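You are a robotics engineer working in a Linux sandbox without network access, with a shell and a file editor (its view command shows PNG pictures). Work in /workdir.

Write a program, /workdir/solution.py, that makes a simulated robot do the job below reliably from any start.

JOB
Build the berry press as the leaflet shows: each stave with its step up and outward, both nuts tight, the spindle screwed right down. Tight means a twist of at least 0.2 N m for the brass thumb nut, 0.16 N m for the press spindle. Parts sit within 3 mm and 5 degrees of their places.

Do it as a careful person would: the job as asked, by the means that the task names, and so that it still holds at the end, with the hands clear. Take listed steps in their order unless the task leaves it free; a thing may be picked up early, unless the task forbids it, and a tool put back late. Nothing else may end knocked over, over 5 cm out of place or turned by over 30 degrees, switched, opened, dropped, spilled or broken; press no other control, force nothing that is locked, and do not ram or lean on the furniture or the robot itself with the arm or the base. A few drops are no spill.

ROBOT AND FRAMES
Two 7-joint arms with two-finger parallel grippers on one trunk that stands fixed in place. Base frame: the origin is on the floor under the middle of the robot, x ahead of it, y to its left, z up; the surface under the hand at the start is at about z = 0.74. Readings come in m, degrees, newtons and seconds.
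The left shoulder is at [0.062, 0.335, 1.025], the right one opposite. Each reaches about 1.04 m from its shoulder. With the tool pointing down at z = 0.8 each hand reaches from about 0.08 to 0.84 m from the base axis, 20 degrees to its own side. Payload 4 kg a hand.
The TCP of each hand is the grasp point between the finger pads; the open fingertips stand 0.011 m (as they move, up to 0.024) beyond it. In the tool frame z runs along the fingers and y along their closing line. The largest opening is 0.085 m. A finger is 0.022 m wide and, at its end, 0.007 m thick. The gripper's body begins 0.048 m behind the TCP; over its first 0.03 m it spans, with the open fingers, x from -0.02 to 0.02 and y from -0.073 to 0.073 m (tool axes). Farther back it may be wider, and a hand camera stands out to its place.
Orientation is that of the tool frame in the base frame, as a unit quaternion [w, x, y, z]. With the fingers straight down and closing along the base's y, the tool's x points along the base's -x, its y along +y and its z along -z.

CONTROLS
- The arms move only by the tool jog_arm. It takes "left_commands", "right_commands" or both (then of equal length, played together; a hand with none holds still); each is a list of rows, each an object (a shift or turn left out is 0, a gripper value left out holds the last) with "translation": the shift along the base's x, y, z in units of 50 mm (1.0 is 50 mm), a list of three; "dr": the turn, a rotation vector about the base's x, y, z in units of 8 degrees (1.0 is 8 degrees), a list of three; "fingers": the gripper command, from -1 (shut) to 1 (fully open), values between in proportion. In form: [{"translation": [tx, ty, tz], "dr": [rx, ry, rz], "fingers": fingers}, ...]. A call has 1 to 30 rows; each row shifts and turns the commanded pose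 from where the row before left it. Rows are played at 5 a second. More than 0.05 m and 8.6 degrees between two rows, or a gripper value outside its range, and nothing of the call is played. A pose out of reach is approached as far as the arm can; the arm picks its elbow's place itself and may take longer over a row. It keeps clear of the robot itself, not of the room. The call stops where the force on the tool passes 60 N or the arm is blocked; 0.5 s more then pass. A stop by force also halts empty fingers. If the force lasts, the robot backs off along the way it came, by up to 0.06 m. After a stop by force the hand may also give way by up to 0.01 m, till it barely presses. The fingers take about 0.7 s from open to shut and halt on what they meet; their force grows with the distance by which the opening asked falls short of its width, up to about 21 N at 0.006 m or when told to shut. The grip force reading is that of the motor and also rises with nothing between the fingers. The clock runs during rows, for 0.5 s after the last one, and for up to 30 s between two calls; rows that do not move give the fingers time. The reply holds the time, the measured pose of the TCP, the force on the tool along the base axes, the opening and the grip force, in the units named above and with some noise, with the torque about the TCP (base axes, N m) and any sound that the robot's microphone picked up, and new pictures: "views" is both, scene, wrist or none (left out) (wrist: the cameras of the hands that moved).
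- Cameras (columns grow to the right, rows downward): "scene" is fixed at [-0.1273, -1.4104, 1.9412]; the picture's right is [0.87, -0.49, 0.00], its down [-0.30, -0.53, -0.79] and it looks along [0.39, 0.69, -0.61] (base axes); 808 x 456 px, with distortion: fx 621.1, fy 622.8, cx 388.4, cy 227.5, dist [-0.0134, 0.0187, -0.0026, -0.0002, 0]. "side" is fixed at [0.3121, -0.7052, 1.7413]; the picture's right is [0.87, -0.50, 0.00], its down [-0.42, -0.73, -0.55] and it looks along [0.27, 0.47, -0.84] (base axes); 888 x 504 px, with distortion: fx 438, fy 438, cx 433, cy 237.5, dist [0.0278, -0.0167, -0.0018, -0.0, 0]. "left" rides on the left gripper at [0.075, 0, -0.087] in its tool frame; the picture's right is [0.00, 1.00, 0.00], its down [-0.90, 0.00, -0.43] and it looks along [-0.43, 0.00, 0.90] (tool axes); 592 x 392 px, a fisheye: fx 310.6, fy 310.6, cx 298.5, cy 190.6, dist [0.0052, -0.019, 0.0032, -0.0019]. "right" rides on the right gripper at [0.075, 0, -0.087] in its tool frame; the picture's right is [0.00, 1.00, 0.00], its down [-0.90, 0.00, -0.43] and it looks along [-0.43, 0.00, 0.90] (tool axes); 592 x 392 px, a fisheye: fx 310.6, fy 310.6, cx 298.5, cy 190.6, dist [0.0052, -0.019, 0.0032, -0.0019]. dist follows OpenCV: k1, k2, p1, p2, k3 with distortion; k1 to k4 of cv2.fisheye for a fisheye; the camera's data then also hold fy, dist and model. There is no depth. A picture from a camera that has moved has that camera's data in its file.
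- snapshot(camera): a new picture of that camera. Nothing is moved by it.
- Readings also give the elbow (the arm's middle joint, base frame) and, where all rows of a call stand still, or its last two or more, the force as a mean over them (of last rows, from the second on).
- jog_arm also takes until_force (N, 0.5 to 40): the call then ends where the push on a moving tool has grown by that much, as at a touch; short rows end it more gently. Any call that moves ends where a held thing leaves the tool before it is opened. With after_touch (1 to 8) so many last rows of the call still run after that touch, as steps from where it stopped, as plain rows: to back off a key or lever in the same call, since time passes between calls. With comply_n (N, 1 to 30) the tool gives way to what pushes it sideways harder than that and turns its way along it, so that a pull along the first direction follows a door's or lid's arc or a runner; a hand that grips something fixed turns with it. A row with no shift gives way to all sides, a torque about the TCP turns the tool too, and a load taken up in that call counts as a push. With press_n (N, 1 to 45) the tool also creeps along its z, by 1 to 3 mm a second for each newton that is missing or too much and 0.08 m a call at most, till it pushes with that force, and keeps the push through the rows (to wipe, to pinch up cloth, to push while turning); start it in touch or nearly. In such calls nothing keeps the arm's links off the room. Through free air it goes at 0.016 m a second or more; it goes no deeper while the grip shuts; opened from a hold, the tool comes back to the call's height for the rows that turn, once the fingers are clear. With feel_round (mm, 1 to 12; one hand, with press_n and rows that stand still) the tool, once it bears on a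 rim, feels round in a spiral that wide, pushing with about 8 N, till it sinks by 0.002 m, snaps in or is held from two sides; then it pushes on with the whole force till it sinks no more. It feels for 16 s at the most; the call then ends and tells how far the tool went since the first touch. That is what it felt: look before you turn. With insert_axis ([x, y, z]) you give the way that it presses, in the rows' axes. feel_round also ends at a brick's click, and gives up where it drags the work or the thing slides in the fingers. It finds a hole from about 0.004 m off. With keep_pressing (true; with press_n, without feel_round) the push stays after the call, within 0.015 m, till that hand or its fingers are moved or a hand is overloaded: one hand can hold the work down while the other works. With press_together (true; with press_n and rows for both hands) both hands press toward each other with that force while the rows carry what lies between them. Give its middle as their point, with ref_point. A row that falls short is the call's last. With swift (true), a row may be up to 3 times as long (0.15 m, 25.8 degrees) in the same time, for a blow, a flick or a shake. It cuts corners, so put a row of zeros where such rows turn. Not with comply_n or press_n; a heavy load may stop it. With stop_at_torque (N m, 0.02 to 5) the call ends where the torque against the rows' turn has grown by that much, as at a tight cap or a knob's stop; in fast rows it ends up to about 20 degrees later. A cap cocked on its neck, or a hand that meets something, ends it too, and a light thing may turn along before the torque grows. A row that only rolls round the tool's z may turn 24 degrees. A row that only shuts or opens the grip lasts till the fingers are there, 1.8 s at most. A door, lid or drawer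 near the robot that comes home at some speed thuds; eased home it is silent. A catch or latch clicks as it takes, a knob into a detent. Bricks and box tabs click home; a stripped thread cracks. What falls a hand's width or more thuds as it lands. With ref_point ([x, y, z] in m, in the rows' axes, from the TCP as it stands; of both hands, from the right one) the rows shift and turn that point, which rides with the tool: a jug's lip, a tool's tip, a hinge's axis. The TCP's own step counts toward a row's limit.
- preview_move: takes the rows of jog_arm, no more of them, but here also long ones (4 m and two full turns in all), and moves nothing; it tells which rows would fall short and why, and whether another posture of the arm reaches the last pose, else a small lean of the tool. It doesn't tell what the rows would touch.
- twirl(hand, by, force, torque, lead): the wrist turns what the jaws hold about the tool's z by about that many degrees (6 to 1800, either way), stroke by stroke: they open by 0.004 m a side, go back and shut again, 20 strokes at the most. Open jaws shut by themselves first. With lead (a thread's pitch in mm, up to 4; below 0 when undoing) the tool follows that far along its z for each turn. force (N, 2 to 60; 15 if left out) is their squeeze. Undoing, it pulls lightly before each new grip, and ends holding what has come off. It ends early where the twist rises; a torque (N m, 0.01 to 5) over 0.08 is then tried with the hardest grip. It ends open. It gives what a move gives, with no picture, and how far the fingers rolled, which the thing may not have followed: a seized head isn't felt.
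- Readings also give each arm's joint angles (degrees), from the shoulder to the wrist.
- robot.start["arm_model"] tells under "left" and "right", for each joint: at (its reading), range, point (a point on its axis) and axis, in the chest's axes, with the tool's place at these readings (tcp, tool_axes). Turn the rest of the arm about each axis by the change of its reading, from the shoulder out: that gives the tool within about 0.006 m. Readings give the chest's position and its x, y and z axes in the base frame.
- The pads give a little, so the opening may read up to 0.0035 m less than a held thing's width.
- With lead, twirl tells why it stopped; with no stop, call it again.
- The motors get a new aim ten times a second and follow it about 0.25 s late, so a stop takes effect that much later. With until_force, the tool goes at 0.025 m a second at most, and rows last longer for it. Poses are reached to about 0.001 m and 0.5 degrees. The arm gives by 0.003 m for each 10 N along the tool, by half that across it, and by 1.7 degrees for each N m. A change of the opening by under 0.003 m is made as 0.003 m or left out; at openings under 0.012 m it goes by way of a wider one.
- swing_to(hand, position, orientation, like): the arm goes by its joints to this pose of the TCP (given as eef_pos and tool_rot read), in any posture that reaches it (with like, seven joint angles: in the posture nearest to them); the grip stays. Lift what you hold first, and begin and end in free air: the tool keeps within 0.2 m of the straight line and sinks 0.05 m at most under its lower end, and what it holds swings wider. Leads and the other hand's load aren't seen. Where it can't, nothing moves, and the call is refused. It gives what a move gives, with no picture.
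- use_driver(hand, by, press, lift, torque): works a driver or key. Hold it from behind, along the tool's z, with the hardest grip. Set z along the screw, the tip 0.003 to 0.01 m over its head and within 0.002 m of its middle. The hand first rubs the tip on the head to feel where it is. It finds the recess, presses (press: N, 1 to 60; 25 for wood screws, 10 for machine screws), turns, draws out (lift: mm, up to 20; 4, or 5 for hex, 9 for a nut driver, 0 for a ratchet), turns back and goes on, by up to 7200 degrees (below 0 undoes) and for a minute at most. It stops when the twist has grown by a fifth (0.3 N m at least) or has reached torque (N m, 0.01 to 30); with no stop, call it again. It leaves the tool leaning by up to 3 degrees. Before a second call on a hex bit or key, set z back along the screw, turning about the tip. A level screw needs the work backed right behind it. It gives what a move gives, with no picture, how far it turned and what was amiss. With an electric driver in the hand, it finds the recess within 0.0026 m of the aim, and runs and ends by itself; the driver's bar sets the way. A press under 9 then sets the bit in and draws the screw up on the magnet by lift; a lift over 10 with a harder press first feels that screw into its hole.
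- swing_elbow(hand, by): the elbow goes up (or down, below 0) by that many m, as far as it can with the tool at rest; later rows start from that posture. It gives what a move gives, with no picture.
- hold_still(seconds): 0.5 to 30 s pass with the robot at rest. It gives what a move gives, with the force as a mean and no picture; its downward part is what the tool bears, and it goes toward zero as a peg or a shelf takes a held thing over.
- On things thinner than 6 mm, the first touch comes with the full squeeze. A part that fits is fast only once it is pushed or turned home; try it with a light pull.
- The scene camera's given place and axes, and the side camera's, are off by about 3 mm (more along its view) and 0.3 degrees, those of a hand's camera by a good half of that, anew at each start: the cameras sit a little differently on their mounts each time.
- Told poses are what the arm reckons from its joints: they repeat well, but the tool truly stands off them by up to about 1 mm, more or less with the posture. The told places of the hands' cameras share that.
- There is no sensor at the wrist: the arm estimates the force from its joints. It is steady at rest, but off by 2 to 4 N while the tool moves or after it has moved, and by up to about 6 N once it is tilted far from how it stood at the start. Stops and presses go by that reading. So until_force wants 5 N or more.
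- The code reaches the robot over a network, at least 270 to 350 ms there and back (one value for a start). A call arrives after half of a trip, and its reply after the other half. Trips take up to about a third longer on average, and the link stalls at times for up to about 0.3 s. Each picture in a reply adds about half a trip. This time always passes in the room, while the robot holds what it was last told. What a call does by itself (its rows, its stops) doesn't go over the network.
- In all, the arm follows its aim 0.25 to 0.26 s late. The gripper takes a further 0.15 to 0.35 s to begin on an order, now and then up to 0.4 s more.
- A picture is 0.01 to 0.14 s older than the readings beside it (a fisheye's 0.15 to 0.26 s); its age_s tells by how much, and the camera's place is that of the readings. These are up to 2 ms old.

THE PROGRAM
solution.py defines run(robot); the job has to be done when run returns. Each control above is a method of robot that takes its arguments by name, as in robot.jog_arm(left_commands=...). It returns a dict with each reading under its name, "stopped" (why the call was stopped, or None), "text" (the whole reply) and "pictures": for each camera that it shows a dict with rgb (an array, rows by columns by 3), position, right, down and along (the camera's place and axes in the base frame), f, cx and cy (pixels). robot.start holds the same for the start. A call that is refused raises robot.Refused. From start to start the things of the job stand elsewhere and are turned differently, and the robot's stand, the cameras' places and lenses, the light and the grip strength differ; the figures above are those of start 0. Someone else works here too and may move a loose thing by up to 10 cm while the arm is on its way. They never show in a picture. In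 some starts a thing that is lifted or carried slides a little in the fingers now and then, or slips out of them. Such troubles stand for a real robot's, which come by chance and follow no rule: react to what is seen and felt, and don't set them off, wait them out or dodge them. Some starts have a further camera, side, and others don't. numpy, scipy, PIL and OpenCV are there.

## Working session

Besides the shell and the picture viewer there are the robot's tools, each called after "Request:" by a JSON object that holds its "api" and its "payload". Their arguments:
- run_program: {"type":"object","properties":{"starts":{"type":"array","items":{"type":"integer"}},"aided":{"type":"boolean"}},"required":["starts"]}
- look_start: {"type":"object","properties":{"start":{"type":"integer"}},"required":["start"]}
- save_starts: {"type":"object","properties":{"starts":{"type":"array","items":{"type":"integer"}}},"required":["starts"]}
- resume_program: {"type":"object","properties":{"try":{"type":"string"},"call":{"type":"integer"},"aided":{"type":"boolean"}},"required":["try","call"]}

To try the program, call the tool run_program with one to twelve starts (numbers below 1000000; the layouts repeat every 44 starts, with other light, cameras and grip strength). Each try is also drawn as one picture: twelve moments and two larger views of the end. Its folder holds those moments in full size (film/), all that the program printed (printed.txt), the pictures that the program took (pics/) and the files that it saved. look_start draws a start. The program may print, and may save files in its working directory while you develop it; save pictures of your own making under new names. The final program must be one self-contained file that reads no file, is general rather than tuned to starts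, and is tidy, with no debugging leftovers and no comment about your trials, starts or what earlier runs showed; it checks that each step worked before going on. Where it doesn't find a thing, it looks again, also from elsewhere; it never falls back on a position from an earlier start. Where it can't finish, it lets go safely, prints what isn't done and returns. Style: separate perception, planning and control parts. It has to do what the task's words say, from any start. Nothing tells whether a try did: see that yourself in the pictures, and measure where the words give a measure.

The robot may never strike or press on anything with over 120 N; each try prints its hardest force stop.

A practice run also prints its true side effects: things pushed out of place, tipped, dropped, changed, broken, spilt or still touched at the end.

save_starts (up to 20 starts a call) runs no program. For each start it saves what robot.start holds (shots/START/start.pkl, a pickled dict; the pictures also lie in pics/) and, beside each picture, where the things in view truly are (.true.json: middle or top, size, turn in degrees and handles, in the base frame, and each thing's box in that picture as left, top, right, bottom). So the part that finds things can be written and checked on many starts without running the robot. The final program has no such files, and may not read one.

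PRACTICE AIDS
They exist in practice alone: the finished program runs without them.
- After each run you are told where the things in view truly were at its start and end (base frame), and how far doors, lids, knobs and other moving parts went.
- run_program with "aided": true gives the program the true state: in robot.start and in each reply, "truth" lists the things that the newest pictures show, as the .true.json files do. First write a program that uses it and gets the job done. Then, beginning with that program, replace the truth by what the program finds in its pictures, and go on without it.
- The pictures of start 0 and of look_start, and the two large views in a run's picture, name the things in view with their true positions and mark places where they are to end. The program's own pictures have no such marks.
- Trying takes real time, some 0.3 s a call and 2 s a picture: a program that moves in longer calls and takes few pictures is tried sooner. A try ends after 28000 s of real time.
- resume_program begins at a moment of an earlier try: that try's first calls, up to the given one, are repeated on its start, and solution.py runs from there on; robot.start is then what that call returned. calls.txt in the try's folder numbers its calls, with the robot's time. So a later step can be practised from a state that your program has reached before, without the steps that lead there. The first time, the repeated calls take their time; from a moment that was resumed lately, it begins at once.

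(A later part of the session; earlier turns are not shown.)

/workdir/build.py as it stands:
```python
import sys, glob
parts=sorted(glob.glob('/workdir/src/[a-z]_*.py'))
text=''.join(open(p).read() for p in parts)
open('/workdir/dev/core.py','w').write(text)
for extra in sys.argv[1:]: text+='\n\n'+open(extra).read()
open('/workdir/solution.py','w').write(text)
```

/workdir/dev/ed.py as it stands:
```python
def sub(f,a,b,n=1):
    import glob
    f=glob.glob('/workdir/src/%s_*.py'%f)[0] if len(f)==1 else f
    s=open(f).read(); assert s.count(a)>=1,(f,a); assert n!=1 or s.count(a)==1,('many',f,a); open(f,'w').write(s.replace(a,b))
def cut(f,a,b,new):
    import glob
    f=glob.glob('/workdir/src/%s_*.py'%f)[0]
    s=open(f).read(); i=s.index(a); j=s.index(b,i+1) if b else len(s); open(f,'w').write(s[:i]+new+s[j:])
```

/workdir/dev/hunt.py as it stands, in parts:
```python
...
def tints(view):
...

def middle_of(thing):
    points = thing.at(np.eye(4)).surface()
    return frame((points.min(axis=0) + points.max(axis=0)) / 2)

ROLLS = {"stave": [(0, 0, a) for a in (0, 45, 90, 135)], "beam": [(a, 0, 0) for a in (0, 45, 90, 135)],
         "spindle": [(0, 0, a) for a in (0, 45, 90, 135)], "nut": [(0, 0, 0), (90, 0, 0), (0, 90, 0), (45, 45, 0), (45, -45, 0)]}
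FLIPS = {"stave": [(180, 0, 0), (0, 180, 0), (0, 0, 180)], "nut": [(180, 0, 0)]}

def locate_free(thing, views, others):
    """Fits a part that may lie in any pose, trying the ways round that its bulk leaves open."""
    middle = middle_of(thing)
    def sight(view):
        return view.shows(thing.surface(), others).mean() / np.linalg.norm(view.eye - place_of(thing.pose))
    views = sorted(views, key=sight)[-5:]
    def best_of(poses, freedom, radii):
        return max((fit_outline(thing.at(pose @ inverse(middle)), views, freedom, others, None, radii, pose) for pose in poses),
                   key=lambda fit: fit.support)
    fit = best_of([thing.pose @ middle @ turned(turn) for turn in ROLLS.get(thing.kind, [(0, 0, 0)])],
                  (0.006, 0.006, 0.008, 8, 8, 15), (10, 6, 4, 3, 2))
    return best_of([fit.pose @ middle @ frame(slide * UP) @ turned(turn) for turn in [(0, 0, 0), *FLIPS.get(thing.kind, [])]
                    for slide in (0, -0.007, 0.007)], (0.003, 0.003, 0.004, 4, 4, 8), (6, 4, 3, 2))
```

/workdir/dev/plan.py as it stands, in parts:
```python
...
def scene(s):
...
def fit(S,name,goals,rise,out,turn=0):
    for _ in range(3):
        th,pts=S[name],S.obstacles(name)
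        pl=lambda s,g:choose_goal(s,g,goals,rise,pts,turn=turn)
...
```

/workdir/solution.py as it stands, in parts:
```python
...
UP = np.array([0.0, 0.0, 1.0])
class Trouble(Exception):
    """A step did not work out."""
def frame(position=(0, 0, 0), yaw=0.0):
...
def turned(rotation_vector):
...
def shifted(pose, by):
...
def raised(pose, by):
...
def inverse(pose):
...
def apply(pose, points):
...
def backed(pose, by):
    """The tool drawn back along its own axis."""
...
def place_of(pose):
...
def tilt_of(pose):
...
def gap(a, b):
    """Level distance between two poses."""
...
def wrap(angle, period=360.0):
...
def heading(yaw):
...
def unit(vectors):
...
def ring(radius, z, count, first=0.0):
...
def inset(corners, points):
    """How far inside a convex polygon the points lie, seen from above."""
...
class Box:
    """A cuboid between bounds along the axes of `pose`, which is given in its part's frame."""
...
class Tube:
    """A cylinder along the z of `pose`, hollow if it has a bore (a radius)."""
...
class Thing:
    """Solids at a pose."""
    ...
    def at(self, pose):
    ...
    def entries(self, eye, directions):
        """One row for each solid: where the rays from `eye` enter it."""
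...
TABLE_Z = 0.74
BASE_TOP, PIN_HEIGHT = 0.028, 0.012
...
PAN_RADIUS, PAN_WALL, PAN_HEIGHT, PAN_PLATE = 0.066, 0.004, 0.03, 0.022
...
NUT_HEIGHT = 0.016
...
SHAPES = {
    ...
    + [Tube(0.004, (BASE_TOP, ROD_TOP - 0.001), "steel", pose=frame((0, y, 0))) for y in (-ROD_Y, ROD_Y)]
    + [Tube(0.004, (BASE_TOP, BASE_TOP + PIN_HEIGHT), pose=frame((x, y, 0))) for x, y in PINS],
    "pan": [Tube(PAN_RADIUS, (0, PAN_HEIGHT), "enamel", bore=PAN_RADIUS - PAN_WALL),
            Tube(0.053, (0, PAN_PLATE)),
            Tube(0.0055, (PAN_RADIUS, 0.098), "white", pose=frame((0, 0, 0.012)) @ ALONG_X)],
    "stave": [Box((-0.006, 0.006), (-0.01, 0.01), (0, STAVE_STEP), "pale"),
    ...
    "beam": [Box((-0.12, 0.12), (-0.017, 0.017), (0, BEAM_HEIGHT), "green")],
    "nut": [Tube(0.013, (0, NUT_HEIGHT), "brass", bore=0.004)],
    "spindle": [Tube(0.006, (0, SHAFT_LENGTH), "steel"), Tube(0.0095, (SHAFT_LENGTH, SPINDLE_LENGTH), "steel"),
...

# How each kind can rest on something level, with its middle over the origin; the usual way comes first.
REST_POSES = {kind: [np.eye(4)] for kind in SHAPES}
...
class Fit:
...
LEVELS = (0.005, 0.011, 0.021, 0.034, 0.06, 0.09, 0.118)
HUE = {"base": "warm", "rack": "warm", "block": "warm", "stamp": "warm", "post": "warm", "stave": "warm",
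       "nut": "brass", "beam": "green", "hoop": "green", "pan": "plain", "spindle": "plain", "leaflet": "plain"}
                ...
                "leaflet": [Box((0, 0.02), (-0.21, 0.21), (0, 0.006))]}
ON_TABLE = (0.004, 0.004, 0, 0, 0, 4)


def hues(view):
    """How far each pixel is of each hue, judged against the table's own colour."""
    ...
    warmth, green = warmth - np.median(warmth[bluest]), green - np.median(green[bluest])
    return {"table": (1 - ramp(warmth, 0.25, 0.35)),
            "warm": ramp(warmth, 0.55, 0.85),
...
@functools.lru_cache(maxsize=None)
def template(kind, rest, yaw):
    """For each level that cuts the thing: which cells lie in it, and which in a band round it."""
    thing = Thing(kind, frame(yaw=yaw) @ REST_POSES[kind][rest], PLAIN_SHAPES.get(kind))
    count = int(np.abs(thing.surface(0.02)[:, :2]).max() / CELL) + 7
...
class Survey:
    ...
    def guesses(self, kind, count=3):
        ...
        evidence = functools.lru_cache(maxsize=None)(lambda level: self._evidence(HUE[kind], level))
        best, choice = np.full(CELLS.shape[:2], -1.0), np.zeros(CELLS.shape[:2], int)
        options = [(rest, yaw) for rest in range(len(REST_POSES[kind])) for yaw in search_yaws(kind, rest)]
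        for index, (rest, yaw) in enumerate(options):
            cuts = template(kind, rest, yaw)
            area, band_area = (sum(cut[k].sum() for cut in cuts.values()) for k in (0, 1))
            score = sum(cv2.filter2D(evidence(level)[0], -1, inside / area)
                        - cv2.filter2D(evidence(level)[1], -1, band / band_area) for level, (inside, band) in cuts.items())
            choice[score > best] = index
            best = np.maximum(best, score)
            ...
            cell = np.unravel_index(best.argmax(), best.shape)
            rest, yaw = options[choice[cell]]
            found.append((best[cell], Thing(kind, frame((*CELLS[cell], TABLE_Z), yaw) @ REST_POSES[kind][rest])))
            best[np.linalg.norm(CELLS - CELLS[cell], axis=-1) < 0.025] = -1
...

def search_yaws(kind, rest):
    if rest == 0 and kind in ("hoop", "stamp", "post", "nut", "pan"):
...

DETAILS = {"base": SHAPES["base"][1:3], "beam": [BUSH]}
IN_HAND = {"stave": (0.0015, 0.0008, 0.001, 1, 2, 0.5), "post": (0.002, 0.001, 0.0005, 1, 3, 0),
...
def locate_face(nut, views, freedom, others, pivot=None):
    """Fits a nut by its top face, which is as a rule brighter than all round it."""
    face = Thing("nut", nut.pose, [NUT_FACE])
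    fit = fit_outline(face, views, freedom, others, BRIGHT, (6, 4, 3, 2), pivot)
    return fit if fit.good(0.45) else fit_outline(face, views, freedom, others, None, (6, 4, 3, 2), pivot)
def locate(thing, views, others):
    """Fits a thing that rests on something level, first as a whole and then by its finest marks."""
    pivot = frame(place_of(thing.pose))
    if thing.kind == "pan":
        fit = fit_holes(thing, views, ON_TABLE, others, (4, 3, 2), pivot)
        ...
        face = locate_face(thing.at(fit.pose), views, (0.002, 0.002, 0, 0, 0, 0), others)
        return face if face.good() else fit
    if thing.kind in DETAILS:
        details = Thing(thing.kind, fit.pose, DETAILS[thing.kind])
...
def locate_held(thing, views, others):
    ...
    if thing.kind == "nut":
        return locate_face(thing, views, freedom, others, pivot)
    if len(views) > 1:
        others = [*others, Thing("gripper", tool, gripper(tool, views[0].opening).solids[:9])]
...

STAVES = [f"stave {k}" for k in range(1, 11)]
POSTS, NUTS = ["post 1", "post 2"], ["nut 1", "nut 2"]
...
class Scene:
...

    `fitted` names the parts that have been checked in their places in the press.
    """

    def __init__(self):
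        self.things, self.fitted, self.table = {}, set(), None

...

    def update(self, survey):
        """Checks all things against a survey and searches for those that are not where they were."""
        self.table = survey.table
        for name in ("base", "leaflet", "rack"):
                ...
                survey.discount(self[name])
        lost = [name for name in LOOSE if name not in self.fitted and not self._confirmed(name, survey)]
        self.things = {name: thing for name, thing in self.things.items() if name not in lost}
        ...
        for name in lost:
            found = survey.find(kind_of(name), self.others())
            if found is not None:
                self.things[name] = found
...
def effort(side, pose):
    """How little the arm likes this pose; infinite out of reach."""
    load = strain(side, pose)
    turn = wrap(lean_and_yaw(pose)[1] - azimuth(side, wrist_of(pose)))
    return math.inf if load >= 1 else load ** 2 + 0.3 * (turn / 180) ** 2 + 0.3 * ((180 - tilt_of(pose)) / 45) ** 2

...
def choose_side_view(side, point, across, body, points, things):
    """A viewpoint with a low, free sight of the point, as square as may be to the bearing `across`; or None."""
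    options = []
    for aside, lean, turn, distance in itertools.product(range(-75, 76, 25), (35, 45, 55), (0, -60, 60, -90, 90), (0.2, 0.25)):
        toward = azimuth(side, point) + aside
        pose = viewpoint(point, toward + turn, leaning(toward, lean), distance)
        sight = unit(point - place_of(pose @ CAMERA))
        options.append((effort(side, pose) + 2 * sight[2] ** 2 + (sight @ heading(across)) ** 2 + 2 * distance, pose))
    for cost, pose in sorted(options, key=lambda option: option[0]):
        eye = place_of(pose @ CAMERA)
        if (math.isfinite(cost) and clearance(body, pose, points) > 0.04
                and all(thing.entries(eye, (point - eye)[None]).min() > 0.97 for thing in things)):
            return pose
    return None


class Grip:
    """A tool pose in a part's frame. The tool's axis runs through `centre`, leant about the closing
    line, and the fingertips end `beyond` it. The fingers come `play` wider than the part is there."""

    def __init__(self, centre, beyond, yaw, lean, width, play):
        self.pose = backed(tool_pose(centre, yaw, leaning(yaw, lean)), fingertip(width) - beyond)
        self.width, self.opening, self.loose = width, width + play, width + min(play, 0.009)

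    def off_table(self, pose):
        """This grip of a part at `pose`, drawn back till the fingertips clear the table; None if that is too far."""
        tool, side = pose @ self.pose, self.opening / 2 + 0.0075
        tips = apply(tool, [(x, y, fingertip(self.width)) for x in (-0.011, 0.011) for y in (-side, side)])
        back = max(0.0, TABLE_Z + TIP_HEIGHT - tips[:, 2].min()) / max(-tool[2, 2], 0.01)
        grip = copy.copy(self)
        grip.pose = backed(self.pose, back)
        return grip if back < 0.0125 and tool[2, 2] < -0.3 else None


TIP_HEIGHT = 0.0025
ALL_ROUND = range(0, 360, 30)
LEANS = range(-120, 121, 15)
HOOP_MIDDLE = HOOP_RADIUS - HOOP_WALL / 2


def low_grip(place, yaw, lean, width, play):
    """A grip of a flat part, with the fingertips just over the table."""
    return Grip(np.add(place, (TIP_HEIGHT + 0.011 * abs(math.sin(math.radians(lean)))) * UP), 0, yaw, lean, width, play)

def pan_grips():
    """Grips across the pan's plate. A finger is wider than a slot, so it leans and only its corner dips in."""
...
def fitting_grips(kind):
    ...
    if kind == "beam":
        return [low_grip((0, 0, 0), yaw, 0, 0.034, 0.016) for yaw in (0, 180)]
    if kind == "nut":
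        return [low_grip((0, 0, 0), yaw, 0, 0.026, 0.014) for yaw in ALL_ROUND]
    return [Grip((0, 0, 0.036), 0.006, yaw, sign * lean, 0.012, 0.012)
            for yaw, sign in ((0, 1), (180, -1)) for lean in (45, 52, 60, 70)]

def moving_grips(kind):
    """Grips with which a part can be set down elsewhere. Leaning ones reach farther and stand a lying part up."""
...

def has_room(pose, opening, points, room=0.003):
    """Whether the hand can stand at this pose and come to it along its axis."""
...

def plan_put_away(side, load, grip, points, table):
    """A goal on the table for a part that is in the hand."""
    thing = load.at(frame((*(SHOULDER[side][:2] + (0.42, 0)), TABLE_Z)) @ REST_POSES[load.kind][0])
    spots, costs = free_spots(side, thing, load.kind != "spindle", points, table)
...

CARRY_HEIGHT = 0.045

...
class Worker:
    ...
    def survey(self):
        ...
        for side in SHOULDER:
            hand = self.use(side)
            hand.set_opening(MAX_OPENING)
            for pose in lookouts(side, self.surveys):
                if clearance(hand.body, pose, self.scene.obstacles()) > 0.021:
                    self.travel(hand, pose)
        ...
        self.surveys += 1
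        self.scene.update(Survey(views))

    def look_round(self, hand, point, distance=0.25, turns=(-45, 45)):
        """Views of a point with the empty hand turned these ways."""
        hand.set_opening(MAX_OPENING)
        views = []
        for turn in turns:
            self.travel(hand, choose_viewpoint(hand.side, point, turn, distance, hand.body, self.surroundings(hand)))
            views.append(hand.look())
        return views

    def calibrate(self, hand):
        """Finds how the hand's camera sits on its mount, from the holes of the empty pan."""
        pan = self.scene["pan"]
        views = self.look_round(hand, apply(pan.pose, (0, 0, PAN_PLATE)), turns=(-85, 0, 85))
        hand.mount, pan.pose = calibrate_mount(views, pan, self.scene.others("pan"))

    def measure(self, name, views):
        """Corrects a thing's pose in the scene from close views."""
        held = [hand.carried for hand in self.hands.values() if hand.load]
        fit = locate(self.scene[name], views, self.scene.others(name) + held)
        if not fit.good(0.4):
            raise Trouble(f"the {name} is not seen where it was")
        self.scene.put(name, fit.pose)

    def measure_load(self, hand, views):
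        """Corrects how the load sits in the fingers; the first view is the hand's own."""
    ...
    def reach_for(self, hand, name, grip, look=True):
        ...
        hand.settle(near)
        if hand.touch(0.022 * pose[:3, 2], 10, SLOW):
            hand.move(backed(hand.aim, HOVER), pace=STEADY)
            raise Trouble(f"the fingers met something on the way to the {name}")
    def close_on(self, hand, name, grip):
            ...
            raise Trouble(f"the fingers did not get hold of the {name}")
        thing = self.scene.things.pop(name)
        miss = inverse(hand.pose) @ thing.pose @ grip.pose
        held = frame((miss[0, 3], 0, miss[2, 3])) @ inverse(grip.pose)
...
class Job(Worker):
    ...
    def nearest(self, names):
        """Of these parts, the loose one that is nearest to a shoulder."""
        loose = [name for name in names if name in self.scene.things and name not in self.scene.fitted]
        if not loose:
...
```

View /workdir/v/a.png

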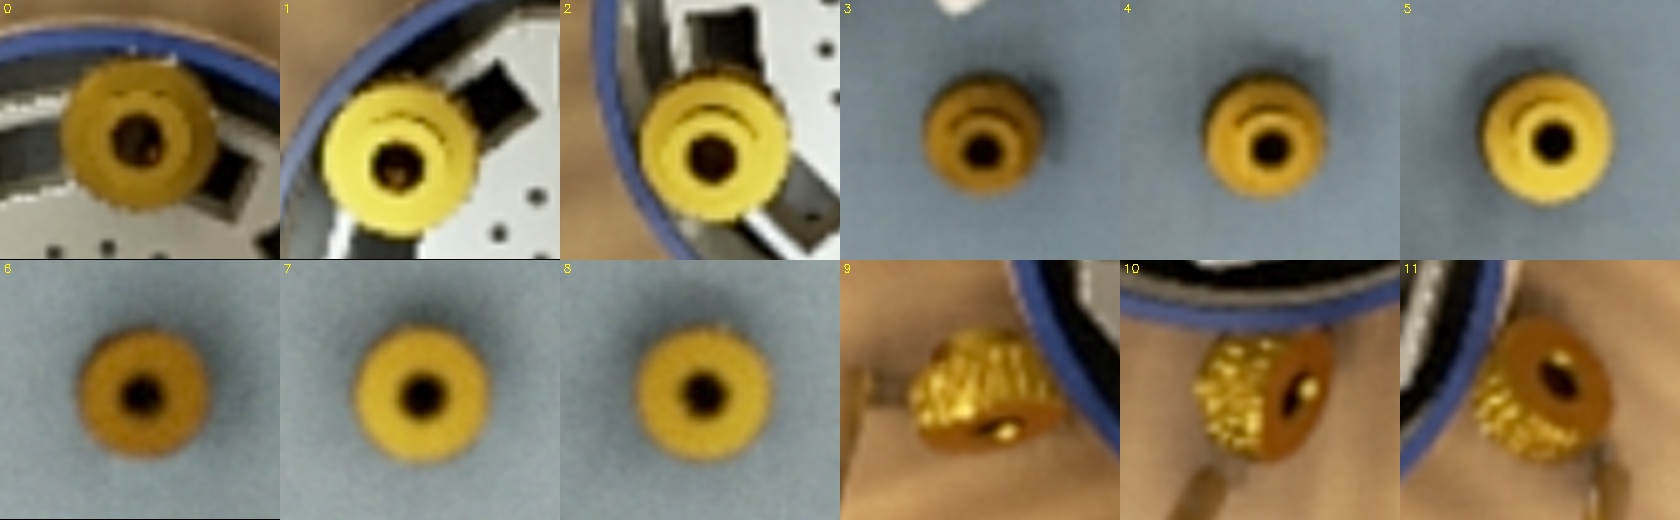

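```bash
cd /workdir; cp -r src /tmp/src_056; python3 - <<'E'
import sys; sys.path.insert(0,'dev')
from ed import *
# shapes
sub('b','''pose=frame((x, y, 0))) for x, y in PINS],''','''pose=frame((x, y, 0))) for x, y in PINS]
    + [Box((-0.0765, 0.0765), (-0.1215, 0.1215), (0.02, BASE_TOP))],''')
sub('b','''            Tube(0.053, (0, PAN_PLATE)),
''','''            Tube(0.053, (0, PAN_PLATE)), Tube(PAN_RADIUS - PAN_WALL, (0, 0.003)),
''')
sub('b','''[Tube(0.013, (0, NUT_HEIGHT), "brass", bore=0.004)]''','''[Tube(0.013, (0.004, NUT_HEIGHT), "brass", bore=0.004), Tube(0.0075, (0, 0.004), "collar", bore=0.004)]''')
cut('b','# How each kind can rest','BUSH = ','''
def middle_of(thing):
    points = thing.at(np.eye(4)).surface()
    return apply(thing.pose, (points.min(axis=0) + points.max(axis=0)) / 2)


def at_rest(kind, tilt, roll=0):
    """A part rolled about its z axis, tipped toward x and set on something level with its middle over the origin."""
    thing = Thing(kind, turned((0, tilt, 0)) @ frame(yaw=roll))
    return shifted(thing.pose, -np.array([*middle_of(thing)[:2], thing.surface()[:, 2].min()]))


# How each kind can rest on something level; the usual way comes first.
REST_POSES = {kind: [np.eye(4)] for kind in SHAPES}
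REST_POSES["stave"] += [at_rest("stave", 90, roll) for roll in (0, 90, 180, 270)]
REST_POSES["post"] += [at_rest("post", 90)]
REST_POSES["stamp"] += [at_rest("stamp", 104.5), at_rest("stamp", 180)]
REST_POSES["beam"] += [at_rest("beam", 90), at_rest("beam", 180)]
REST_POSES["nut"] += [at_rest("nut", 90), at_rest("nut", 180)]
REST_POSES["spindle"] = [frame((-0.04, 0, 0.006)) @ turned((0, 86.7, 0))]

LEDGE = Box((0.001, 0.006), (-0.01, 0.01), (STAVE_STEP, STAVE_STEP + 0.0001), "ledge")
''')
# scene
cut('d','def hues(view):','    return {"table"','''def tints(view, blur):
    """Each pixel's warmth, greenness and brightness, judged against the table's own colour."""
    log = np.log(cv2.GaussianBlur(view.rgb, (0, 0), blur) + 6)
    tint = np.dstack([log[..., 0] - log[..., 2], log[..., 1] - (log[..., 0] + log[..., 2]) / 2, log.mean(axis=2)])
    seen = tint[view.free > 0]
    return tint - np.median(seen[seen[:, 0] < np.percentile(seen[:, 0], 25)], axis=0)


def hues(view):
    """How far each pixel is of each hue."""
    warmth, green, _ = np.moveaxis(tints(view, 0.7), -1, 0)
''')
sub('d','def template(kind, rest, yaw):','def template(kind, yaw):')
sub('d','REST_POSES[kind][rest], PLAIN','REST_POSES[kind][0], PLAIN')
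sub('d','''        best, choice = np.full(CELLS.shape[:2], -1.0), np.zeros(CELLS.shape[:2], int)
        options = [(rest, yaw) for rest in range(len(REST_POSES[kind])) for yaw in search_yaws(kind, rest)]
        for index, (rest, yaw) in enumerate(options):
            cuts = template(kind, rest, yaw)
''','''        best, yaws = np.full(CELLS.shape[:2], -1.0), np.zeros(CELLS.shape[:2])
        for yaw in SEARCH_YAWS.get(kind, (0,)):
            cuts = template(kind, yaw)
''')
sub('d','choice[score > best] = index','yaws[score > best] = yaw')
sub('d','''            rest, yaw = options[choice[cell]]
            found.append((best[cell], Thing(kind, frame((*CELLS[cell], TABLE_Z), yaw) @ REST_POSES[kind][rest])))''','''            found.append((best[cell], Thing(kind, frame((*CELLS[cell], TABLE_Z), yaws[cell]) @ REST_POSES[kind][0])))''')
cut('d','def search_yaws','DETAILS = ','')
sub('d','''ON_TABLE = (''','''SEARCH_YAWS = {"base": range(0, 180, 4), "rack": range(90, 270, 4), "beam": range(0, 180, 4), "block": range(0, 90, 10),
               "leaflet": range(-40, 41, 3), "spindle": range(0, 360, 10)}
ON_TABLE = (''')
sub('d','''    face = Thing("nut", nut.pose, [NUT_FACE])
''','''    if unit(views[0].eye - place_of(nut.pose)) @ nut.pose[:3, 2] < 0.3:
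        return fit_outline(nut, views, freedom, others, None, (6, 4, 3, 2), pivot)
    face = Thing("nut", nut.pose, [NUT_FACE])
''')
sub('d','''    pivot = frame(place_of(thing.pose))
    if thing.kind == "pan":''','''    pivot = frame(place_of(thing.pose))
    if thing.kind == "pan":''')
sub('d','''others)
        return face if face.good() else fit''','''others, pivot)
        return face if face.good() else fit''')
sub('d','''STAVES = [''','''# Warmth, greenness and brightness of each kind: their means and their spreads.
WOOD, PAINT = ((1.15, 0.08, -0.2), (0.22, 0.05, 0.5)), ((0.1, 0.42, -0.4), (0.22, 0.16, 0.6))
COLOURS = {"stave": ((0.82, 0.1, 0.3), (0.2, 0.035, 0.45)), "post": WOOD, "stamp": WOOD, "hoop": PAINT, "beam": PAINT,
           "nut": ((1.7, 0.38, -0.2), (0.5, 0.15, 0.6)), "spindle": ((0.38, -0.02, -0.3), (0.1, 0.03, 0.9)),
           "pan": ((0.45, 0.0, -0.1), (0.15, 0.04, 0.7))}
# The turns and flips about its middle that a part's bulk leaves open, and the marks that tell them apart.
ROLLS = {"stave": [(0, 0, 45), (0, 0, 90), (0, 0, 135)], "spindle": [(0, 0, 45), (0, 0, -45)],
         "beam": [(45, 0, 0), (90, 0, 0), (135, 0, 0)], "nut": [(90, 0, 0), (0, 90, 0), (45, 45, 0), (45, -45, 0)]}
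FLIPS = {"stave": [(180, 0, 0), (0, 180, 0), (0, 0, 180)], "beam": [(180, 0, 0)], "nut": [(180, 0, 0)]}
TELLTALES = {"stave": [LEDGE], "beam": [BUSH]}


def expected(view, things, table):
    """For each pixel: how far off the known things or the table are there (0 if neither is), and which it shows."""
    rays = view.rays(np.dstack(np.indices(view.free.shape)[::-1]))
    depth = (TABLE_Z - view.eye[2]) / np.minimum(rays[..., 2], -1e-3)
    kinds = np.where(inset(table, view.eye + depth[..., None] * rays) > 0.002, "table", "").astype("U8")
    for thing in things:
        area, entry = view.silhouette(thing) > 0, np.full(depth.shape, np.inf)
        entry[area] = thing.entries(view.eye, rays[area]).min(axis=0)
        kinds[entry < depth] = thing.kind
        depth = np.minimum(depth, entry)
    return depth * view.free * ~np.isin(kinds, ("", "leaflet")), kinds


def misfit(colours, mean, spread):
    """The negative logarithm of a normal density, but for a constant."""
    off = np.subtract(colours, mean)
    return (np.sum(off @ np.linalg.inv(spread) * off, axis=-1) + np.linalg.slogdet(spread)[1]) / 2


def votes(view, kind, depth, kinds):
    """For each pixel: up to 1 if it looks like a part of this kind, down to -1 if like what is expected there."""
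    tint, mean, spread = tints(view, 0.9), COLOURS[kind][0], np.diag(COLOURS[kind][1]) ** 2
    unlike = np.full(depth.shape, misfit(mean, mean, spread) + 4.5)
    for known in np.unique(kinds[depth > 0]):
        area = (kinds == known) & (depth > 0)
        colours = tint[area]
        if len(colours) > 30:
            off = np.abs(colours[:, 0] - np.median(colours[:, 0]))
            for _ in range(3):
                usual = colours[off <= np.percentile(off, 75)]
                off = misfit(colours, usual.mean(axis=0), 2 * np.cov(usual.T) + np.diag((0.025, 0.008, 0.05)) ** 2)
            unlike[area] = np.minimum(unlike[area], off)
    return np.tanh((unlike - misfit(tint, mean, spread)) / 2) * (kinds != kind)


@functools.lru_cache(maxsize=None)
def probes(kind):
    """Points in a part, and points in a shell round it."""
    thing = Thing(kind, np.eye(4))
    low, high = thing.surface().min(axis=0), thing.surface().max(axis=0)
    points = np.random.default_rng(0).uniform(low - 0.012, high + 0.012, (20000, 3))
    distance = thing.distance(points)
    return points[distance < 0][:100], points[(distance > 0.004) & (distance < 0.012)][:100]


def resting_poses(thing, others):
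    """The poses in which a part would fill much the same room and rest on what is under its middle."""
    middle = middle_of(thing)
    drops = [other.entries(middle, -UP[None]).min() for other in others]
    for floor, rest in itertools.product({TABLE_Z, max([TABLE_Z, *(middle[2] - np.array(drops))])}, REST_POSES[thing.kind]):
        points, place = thing.at(rest).surface(0.015), (*middle[:2], floor)
        misses = [np.abs(thing.distance(apply(frame(place, yaw), points))).mean() for yaw in range(0, 360, 5)]
        if min(misses) < 0.005:
            yield from (frame(place, 5 * np.argmin(misses) + turn) @ rest for turn in (0, 180))


def locate_free(thing, views, others):
    """Fits a part that may lie in any pose, trying the ways round that its bulk leaves open."""
    marked = Thing(thing.kind, thing.pose, thing.solids + TELLTALES.get(thing.kind, []))
    middle = frame(middle_of(thing.at(np.eye(4))))
    views = sorted(views, key=lambda view: view.shows(thing.surface(), others).mean()
                   / np.linalg.norm(view.eye - middle_of(thing)) ** 2)[-4:]

    def merit(fit, bonus=0.0):
        return fit.count * (fit.support + bonus - 0.4)

    def best_turn(pose, turns, slides, radii):
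        pivots = [pose @ middle @ frame(slide * UP) @ turned(turn) for turn in [(0, 0, 0), *turns] for slide in slides]
        return max((fit_outline(marked.at(pivot @ inverse(middle)), views, (0.005, 0.005, 0.006, 6, 6, 12), others, None, radii, pivot)
                    for pivot in pivots), key=merit)

    rolled = best_turn(thing.pose, ROLLS.get(thing.kind, []), (0,), (10, 6, 4, 3, 2))
    free = best_turn(rolled.pose, FLIPS.get(thing.kind, []), (0, -0.007, 0.007), (6, 4, 3, 2))
    resting = [fit_outline(marked.at(pose), views, ON_TABLE, others, None, NEAR, frame(middle_of(thing.at(pose))))
               for pose in resting_poses(thing.at(free.pose), others)]
    return max([free, *resting], key=lambda fit: merit(fit, 0.08 * (fit is not free)))


class Hunt:
    """A search for a part that may lie anywhere in any pose, by its colour where the known things do not explain it."""

    def __init__(self, views, kind, others, table):
        self.views, self.kind, self.others = views, kind, others
        self.random = np.random.default_rng(len(views))
        self.maps = []
        for view in views:
            depth, kinds = expected(view, others, table)
            self.maps.append(np.dstack([depth, votes(view, kind, depth, kinds)]).astype(np.float32))

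    def evidence(self, points):
        """For each point: the mean and the least vote of the views that see it."""
        total, count, least = -0.5, 1, 1
        for view, image in zip(self.views, self.maps):
            depth, vote = np.moveaxis(view.sample(image, view.project(points)), -1, 0)
            seen = depth > np.linalg.norm(points - view.eye, axis=-1)
            total, count, least = total + seen * vote, count + seen, np.minimum(least, np.where(seen, vote, 1))
        return total / count, np.minimum(least, total / count)

    def scores(self, turns, places):
        inside, outside = (points @ np.swapaxes(turns, 1, 2) + places[:, None] for points in probes(self.kind))
        return self.evidence(inside)[0].mean(axis=1) - np.maximum(self.evidence(outside)[1], 0).mean(axis=1)

    def seeds(self):
        """Points that may lie in the part, and how likely each is."""
        points = []
        for view, image in zip(self.views, self.maps):
            chances = (image[..., 0] > 0) * cv2.erode(np.maximum(image[..., 1], 0), np.ones((2, 2))).astype(float) + 1e-9
            rows, columns = np.unravel_index(self.random.choice(chances.size, 8000, p=chances.ravel() / chances.sum()), chances.shape)
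            reach = image[rows, columns, 0] - 0.2 * self.random.random(len(rows)) ** 3
            points.append(view.eye + reach[:, None] * view.rays(np.stack([columns, rows], axis=1)))
        points = np.vstack(points)
        points = points[np.argsort(-self.evidence(points)[0])[:15000]]
        return points, self.evidence(points[:, None] + 0.003 * np.vstack([np.eye(3), -np.eye(3)]))[0].mean(axis=1)

    def guess(self, seeds):
        """Scatters poses over the seeds and breeds the best of them. Gives a score up to 1 and the thing."""
        inside = probes(self.kind)[0]
        middle, turns = inside.mean(axis=0), Rotation.random(1500, self.random)
        places = self.random.choice(seeds, 1500) - turns.apply(self.random.choice(inside, 1500))
        for spread in (1, 1, 1, 0.7, 0.7, 0.5, 0.35, 0.2, 0):
            scores = self.scores(turns.as_matrix(), places)
            best = np.argsort(-scores)[:20].repeat(20)
            noise = spread * self.random.normal(size=(400, 6)) * (np.arange(400) % 20 > 0)[:, None]
            middles = places[best] + turns[best].apply(middle) + 0.007 * noise[:, :3]
            turns = Rotation.from_rotvec(0.2 * noise[:, 3:]) * turns[best]
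            places = middles - turns.apply(middle)
        return scores.max(), Thing(self.kind, frame(places[0]) @ turned(turns[0].as_rotvec(degrees=True)))

    def guesses(self, count=4):
        points, chances = self.seeds()
        for _ in range(count):
            away = np.linalg.norm(points - points[chances.argmax()], axis=1)
            score, thing = self.guess(points[(away < 0.05) & (chances > chances.max() - 0.3)])
            chances[(thing.distance(points) < 0.012) | (away < 0.02)] = -1
            yield score, thing

    def turned_right(self, thing):
        """Turns the pan to where its spout is, and a part with like ends so that its top is up or toward the robot."""
        if thing.kind == "pan":
            spout = sum(self.evidence(apply(thing.pose, ring(r, 0.014, 180)))[0] for r in (0.078, 0.085, 0.092))
            return thing.at(thing.pose @ frame(yaw=2 * np.argmax(sum(np.roll(spout, k) for k in range(-2, 3)))))
        if thing.kind in ("post", "hoop") and thing.pose[:3, 2] @ (-0.3, 0, 1) < 0:
            return thing.at(shifted(thing.pose @ turned((180, 0, 0)), 2 * (middle_of(thing) - place_of(thing.pose))))
        return thing

    def find(self):
        """The part, or None."""
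        best, best_merit = None, 0.6
        for score, guess in sorted(self.guesses(), key=lambda pair: -pair[0]):
            if score + 0.9 > best_merit:
                fit = locate_free(guess, self.views, self.others)
                merit = fit.support + self.scores(fit.pose[None, :3, :3], fit.pose[None, :3, 3])[0]
                if fit.count >= 12 and merit > best_merit:
                    best, best_merit = self.turned_right(guess.at(fit.pose)), merit
        return best


STAVES = [''')
sub('d','''    def update(self, survey):
        """Checks all things against a survey and searches for those that are not where they were."""''','''    def update(self, survey):
        """Checks all things against a survey and searches the table for those that are not where they were.
        The part that was last in hand may have fallen anywhere, so it is left for a closer search."""''')
sub('d','''        lost = [name for name in LOOSE if name not in self.fitted and not self._confirmed(name, survey)]''','''        lost = [name for name in LOOSE if name not in self.fitted and (name == self.handled or not self._confirmed(name, survey))]''')
sub('d','''            found = survey.find(kind_of(name), self.others())
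''','''            found = None if name in (self.handled, *STAVES) else survey.find(kind_of(name), self.others())
''')
sub('d','''    `fitted` names the parts that have been checked in their places in the press.
''','''    `fitted` names the parts that have been checked in their places in the press,
    `handled` the part that was last in hand.
''')
sub('d','self.things, self.fitted, self.table = {}, set(), None','self.things, self.fitted, self.handled, self.table = {}, set(), None, None')
sub('d','"post": "warm", "stave": "warm",','"post": "warm", "stave": "warm",')
# planning
sub('e','''    """How little the arm likes this pose; infinite out of reach."""
    load = strain(side, pose)
''','''    """How little the arm likes this pose; infinite out of reach or with the tool nearly level."""
    load = strain(side, pose) if pose[2, 2] < -0.3 else 1
    if load >= 1:
        return math.inf
''')
sub('e','return math.inf if load >= 1 else load ** 2 +','return load ** 2 +')
cut('e','class Grip:','TIP_HEIGHT = ','''class Grip:
    """A tool pose in a part's frame. The tool's axis runs through `centre`, leant about the closing
    line, and the fingertips end `beyond` it, or up to `give` less where something is in their way.
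    The fingers come `play` wider than the part is there."""

    def __init__(self, centre, beyond, yaw, lean, width, play, give=0.001):
        self.pose = backed(tool_pose(centre, yaw, leaning(yaw, lean)), fingertip(width) - beyond)
        self.width, self.opening, self.loose, self.give = width, width + play, width + min(play, 0.009), give

    def drawn_back(self, by):
        grip = copy.copy(self)
        grip.pose, grip.give = backed(self.pose, by), self.give - by
        return grip

    def off_table(self, pose):
        """This grip of a part at `pose`, drawn back till the fingertips clear the table."""
        tool, side = pose @ self.pose, self.opening / 2 + 0.0075
        tips = apply(tool, [(x, y, fingertip(self.width)) for x in (-0.011, 0.011) for y in (-side, side)])
        return self.drawn_back(max(0.0, TABLE_Z + TIP_HEIGHT - tips[:, 2].min()) / max(-tool[2, 2], 0.01))


''')
sub('e','LEANS = range(-120, 121, 15)','LEANS = range(-180, 180, 15)')
cut('e','def low_grip','def pan_grips','')
sub('e','''        return [low_grip((0, 0, 0), yaw, 0, 0.034, 0.016) for yaw in (0, 180)]''','''        return [Grip(TIP_HEIGHT * UP, 0, yaw, 0, 0.034, 0.016, 0.004) for yaw in (0, 180)]''')
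sub('e','''        return [low_grip((0, 0, 0), yaw, 0, 0.026, 0.014) for yaw in ALL_ROUND]''','''        return [Grip(TIP_HEIGHT * UP, 0, yaw, 0, 0.026, 0.014, 0.002) for yaw in ALL_ROUND]''')
sub('e','sign * lean, 0.012, 0.012)','sign * lean, 0.012, 0.012, 0.0125)')
cut('e','def moving_grips','def has_room','''def holds(kind):
    """Where the fingers can hold a part: each a centre, how far beyond it they reach, their yaw and the width."""
    if kind == "stave":
        return [((0, 0, z), 0.006, yaw, width) for z in (0.065, 0.045, 0.02)
                for yaw, width in ((0, 0.02), (180, 0.02), (90, 0.012), (-90, 0.012))]
    if kind == "hoop":
        return [(HOOP_MIDDLE * heading(a) + 0.011 * UP, 0.0085, a + turn, HOOP_WALL) for a in ALL_ROUND for turn in (-90, 90)]
    if kind == "stamp":
        return [((0, 0, z), 0.01, yaw, 0.028) for z in (0.065, 0.04) for yaw in ALL_ROUND]
    if kind == "post":
        return [((0, 0, z), 0.01, yaw, 0.03) for z in (0.09, 0.062, 0.03) for yaw in ALL_ROUND]
    if kind == "beam":
        return [((x, 0, 0.011), 0.0085, yaw, 0.034) for x in (0, -0.025, 0.025) for yaw in (0, 180)]
    if kind == "nut":
        return [(aside * heading(yaw) + 0.01 * UP, 0.0075, yaw, 0.026) for aside in (0, -0.006, 0.006) for yaw in ALL_ROUND]
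    return [((0, 0, z), 0.006, yaw, 0.012) for z in (0.046, 0.035, 0.022) for yaw in (0, 180)]


@functools.lru_cache(maxsize=None)
def moving_grips(kind):
    """Grips with which a part can be set down elsewhere. Leaning ones reach farther, and they can turn it over."""
    if kind == "pan":
        return pan_grips()
    surface = Thing(kind, np.eye(4)).surface(0.005)
    grips = [Grip(centre, beyond, yaw, lean, width, play, 0.0125) for centre, beyond, yaw, width in holds(kind)
             for lean in LEANS for play in (0.014, 0.007)]
    return [grip for grip in grips if gripper(grip.pose, grip.opening).distance(surface).min() > 0.002]


''')
cut('e','    options = []\n    for side, grip in itertools.product(sides','def plan_put_away','''    options = []
    for side, full in itertools.product(sides, grips):
        grip = full.off_table(thing.pose)
        if grip.give >= 0:
            pose = thing.pose @ grip.pose
            options.append((max(effort(side, pose), effort(side, raised(pose, 0.03))) + 20 * (full.give - grip.give)
                            + 20 * max(0.0, 0.012 - grip.opening + grip.width), side, grip))
    best, weighed = (math.inf, None, None), 0
    for cost, side, deepest in sorted(options, key=lambda option: option[0]):
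        if cost >= best[0] or weighed >= 24:
            break
        for back in np.arange(0, deepest.give + 1e-6, 0.003):
            grip = deepest.drawn_back(back)
            pose = thing.pose @ grip.pose
            if has_room(pose, grip.opening, points):
                cramped = max(0.0, 0.012 - gripper(pose, grip.opening).distance(points).min()) / 0.03
                total = cost + 20 * back + cramped + follow_up(side, grip)
                weighed += math.isfinite(total)
                if total < best[0]:
                    best = (total, side, grip)
                break
    return best[1:]


def handy_rests(kind):
    """How a part is best set down: the usual way or else on its side, halfway there from any other way."""
    on_side = [pose for rest in REST_POSES[kind][1:] if rest[0, 2] > 0.9 for pose in turns_of(rest, kind)]
    return [REST_POSES[kind][:1], *([on_side] if on_side else [])]


def free_spots(side, thing, rests, points, table, count=4):
    """Handy poses on the bare table for a thing in one of these rests, and what each costs.
    The spindle lies across the arm's way, other parts that lie have their foot away from the shoulder."""
    places = CELLS[::7, ::7].reshape(-1, 2)
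    reach = np.linalg.norm(places - SHOULDER[side][:2], axis=1)
    places, reach = (values[(reach > 0.3) & (reach < 0.62)] for values in (places, reach))
    tree, yaws, costs = cKDTree(points[:, :2]), np.array(ALL_ROUND), []
    for yaw in yaws:
        footprint = places[:, None] + np.unique(thing.at(frame(yaw=yaw) @ rests[0]).surface(0.02)[:, :2].round(3), axis=0)
        room = tree.query(footprint, distance_upper_bound=0.08)[0].min(axis=1)
        cost = (10 * np.maximum(0, 0.07 - room) + 3 * np.maximum(0, reach - 0.52)
                + 0.7 * np.linalg.norm(places - thing.pose[:2, 3], axis=1))
        away = np.degrees(np.arctan2(*(places - SHOULDER[side][:2]).T[::-1]))
        askew = np.abs(np.abs(wrap(yaw - away)) - (90 if thing.kind == "spindle" else 180)) * (tilt_of(rests[0]) > 45)
        costs.append(np.where((room > 0.02) & (inset(table, footprint).min(axis=1) > 0.025) & (askew < 35), cost, np.inf))
    costs, spots, extras = np.array(costs), [], []
    for _ in range(count):
        index = costs.min(axis=0).argmin()
        for (yaw, cost), rest in itertools.product(zip(yaws, costs[:, index]), rests):
            if math.isfinite(cost):
                spots.append(frame((*places[index], TABLE_Z), yaw) @ rest)
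                extras.append(cost)
        costs[:, np.linalg.norm(places - places[index], axis=1) < 0.07] = np.inf
    return spots, np.array(extras)


def plan_move(thing, points, kept_clear, table):
    """Hand, grip and goal for setting a part down in a handier place, upright if that can be done."""
    for rests in handy_rests(thing.kind):
        spots = {side: free_spots(side, thing, rests, np.vstack([points, kept_clear]), table) for side in SHOULDER}

        def placing(side, grip):
            return choose_goal(side, grip, spots[side][0], 0.04, points, spots[side][1])

        side, grip = choose_grip(thing, moving_grips(thing.kind), points, lambda s, g: placing(s, g)[1])
        if side is not None:
            return side, grip, spots[side][0][placing(side, grip)[0]]
    raise Trouble(f"no hand can move the {thing.kind}")


''')
cut('e','    thing = load.at(frame((*(SHOULDER','CARRY_HEIGHT = ','''    thing = load.at(frame(SHOULDER[side] + (0.42, 0, 0)))
    for rests in handy_rests(load.kind):
        spots, costs = free_spots(side, thing, rests, points, table)
        index = choose_goal(side, grip, spots, 0.04, points, costs)[0]
        if index is not None:
            return spots[index]
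    raise Trouble(f"there is no room to put the {load.kind} down")


''')
# skills
sub('g','''        self.scene.update(Survey(views))
''','''        self.scene.update(Survey(views))
        for name in LOOSE:
            if self.surveys > 1 and name not in self.scene.things and kind_of(name) in COLOURS:
                self.track_down(name, views)

    def track_down(self, name, views):
        """Searches for a part that has fallen, with close views of where it seems to be or else of the press."""
        looked = []
        while True:
            found = Hunt(views, kind_of(name), self.scene.others(name), self.scene.table).find() if views else self.scene[name]
            self.scene.things.pop(name, None)
            if found is not None:
                self.scene.things[name] = found
            point = apply(self.scene["base"].pose, (0, 0, 0.05)) if found is None else middle_of(found)
            if len(looked) == 3 or any(np.linalg.norm(point - other) < 0.05 for other in looked):
                return
            looked.append(point)
            views = views + self.look_about(point)

    def look_about(self, point):
        """Close views of a point from both sides and from beyond."""
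        hand = self.use(min(SHOULDER, key=lambda side: gap(frame(SHOULDER[side]), frame(point))))
        toward = frame(point, azimuth(hand.side, point))
        return [view for offset in ((0, 0.11, 0), (0.08, 0, 0), (0, -0.11, 0))
                for view in self.look_round(hand, apply(toward, offset), 0.22, (0,))]
''')
sub('g','''        thing = self.scene.things.pop(name)
''','''        thing, self.scene.handled = self.scene.things.pop(name), name
''')
sub('g','''        if hand.touch(0.022 * pose[:3, 2], 10, SLOW):
''','''        if hand.touch(0.022 * pose[:3, 2], 10, SLOW) and (place_of(pose) - place_of(hand.pose)) @ pose[:3, 2] > 0.003:
''')
sub('g','''        hand = self.use(side)
        self.take(hand, name, grip)
        self.set_down(hand, spot)
''','''        hand, tilt = self.use(side), tilt_of(self.scene[name].pose)
        self.take(hand, name, grip)
        self.set_down(hand, spot)
        if abs(tilt_of(spot) - tilt) > 30:
            self.track_down(name, [])
''')
sub('h','''        """Of these parts, the loose one that is nearest to a shoulder."""
''','''        """Of these parts, the one whose fitting was begun, or else the loose one that is nearest to a shoulder."""
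        if self.scene.handled in set(names) - self.scene.fitted:
            return self.scene.handled
''')
sub('h','''        for _ in range(3):
            points = self.scene.obstacles(name)''','''        for _ in range(5):
            points = self.scene.obstacles(name)''')
E
python3 build.py; python3 -m pyflakes solution.py; grep -n "low_grip\|search_yaws" solution.py; cat dev/plan.py | head -40
```

```text
from vu import *
import time
ALL=pickle.load(open('dev/scenes.pkl','rb'))
def scene(s):
    S=Scene(); S.table=ALL[s][1]; n={}
    for k,p in ALL[s][0]:
        n[k]=n.get(k,0)+1; S.things[k+(' %d'%n[k] if k in('stave','post','nut') else '')]=Thing(k,p)
    return S
def gs(g,pose): T=pose@g.pose; return 'lean%.0f'%(180-tilt_of(T))
def move(S,name,clear,out):
    side,grip,goal=plan_move(S[name],S.obstacles(name),clear,S.table)
    out.append('%s>%s %s/%s (%.2f %.2f)'%(name,side[0],gs(grip,S[name].pose),gs(grip,goal),*goal[:2,3])); S[name].pose=goal
def fit(S,name,goals,rise,out,turn=0):
    for _ in range(3):
        th,pts=S[name],S.obstacles(name)
        pl=lambda s,g:choose_goal(s,g,goals,rise,pts,turn=turn)
        side,grip=choose_grip(th,fitting_grips(th.kind),pts,lambda s,g:pl(s,g)[1])
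        if side:
            i,c=pl(side,grip); c0=effort(side,th.pose@grip.pose)
            if max(c,c0)>0.5 or th.kind!='stave': out.append('%s:%s%s'%(name[:4],side[0],'(%.1f,%.1f)'%(c0,c) if max(c,c0)>0.5 else ''))
            th.pose=goals[i]; return
        move(S,name,np.zeros((0,3)),out)
    out.append('FAIL '+name)
if __name__=='__main__':
  ims=[]
  for s in [int(a) for a in sys.argv[1:]] or STARTS:
    t=time.time(); S=scene(s); out=[]
    try:
        site,names=choose_site(S); b=S['base']
        out.append('site %.2f %.2f turn %.0f'%(*site[:2,3],wrap(yaw_of(site)-yaw_of(b.pose))))
        clear=np.vstack([b.at(blend(b.pose,site,k)).surface() for k in (0.5,1)])
        for n in names: move(S,n,clear,out)
        g=plan_carry(b,site,S.obstacles('base')); out.append('carry '+' '.join(gs(x,b.pose) for x in g.values())); b.pose=site
        ims.append(mosaic(survey(s),S.others()))
        P=site@frame((0,0,BASE_TOP))
        fit(S,'pan',[P],0.03,out)
        for n,k in zip(STAVES,(3,4,5,6,7,8,9,0,1,2)): fit(S,n,[P@PAN_SLOTS[k]],0.1,out)
        fit(S,'hoop',turns_of(P@frame((0,0,0.093)),'hoop'),0.04,out); S['hoop'].pose=raised(S['hoop'].pose,-0.014)
        fit(S,'stamp',turns_of(P@frame((0,0,PAN_PLATE)),'stamp'),0.1,out)
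        for n,r in zip(POSTS,RODS): fit(S,n,turns_of(P@r,'post'),0.18,out)
python3.13: No module named pyflakes
```

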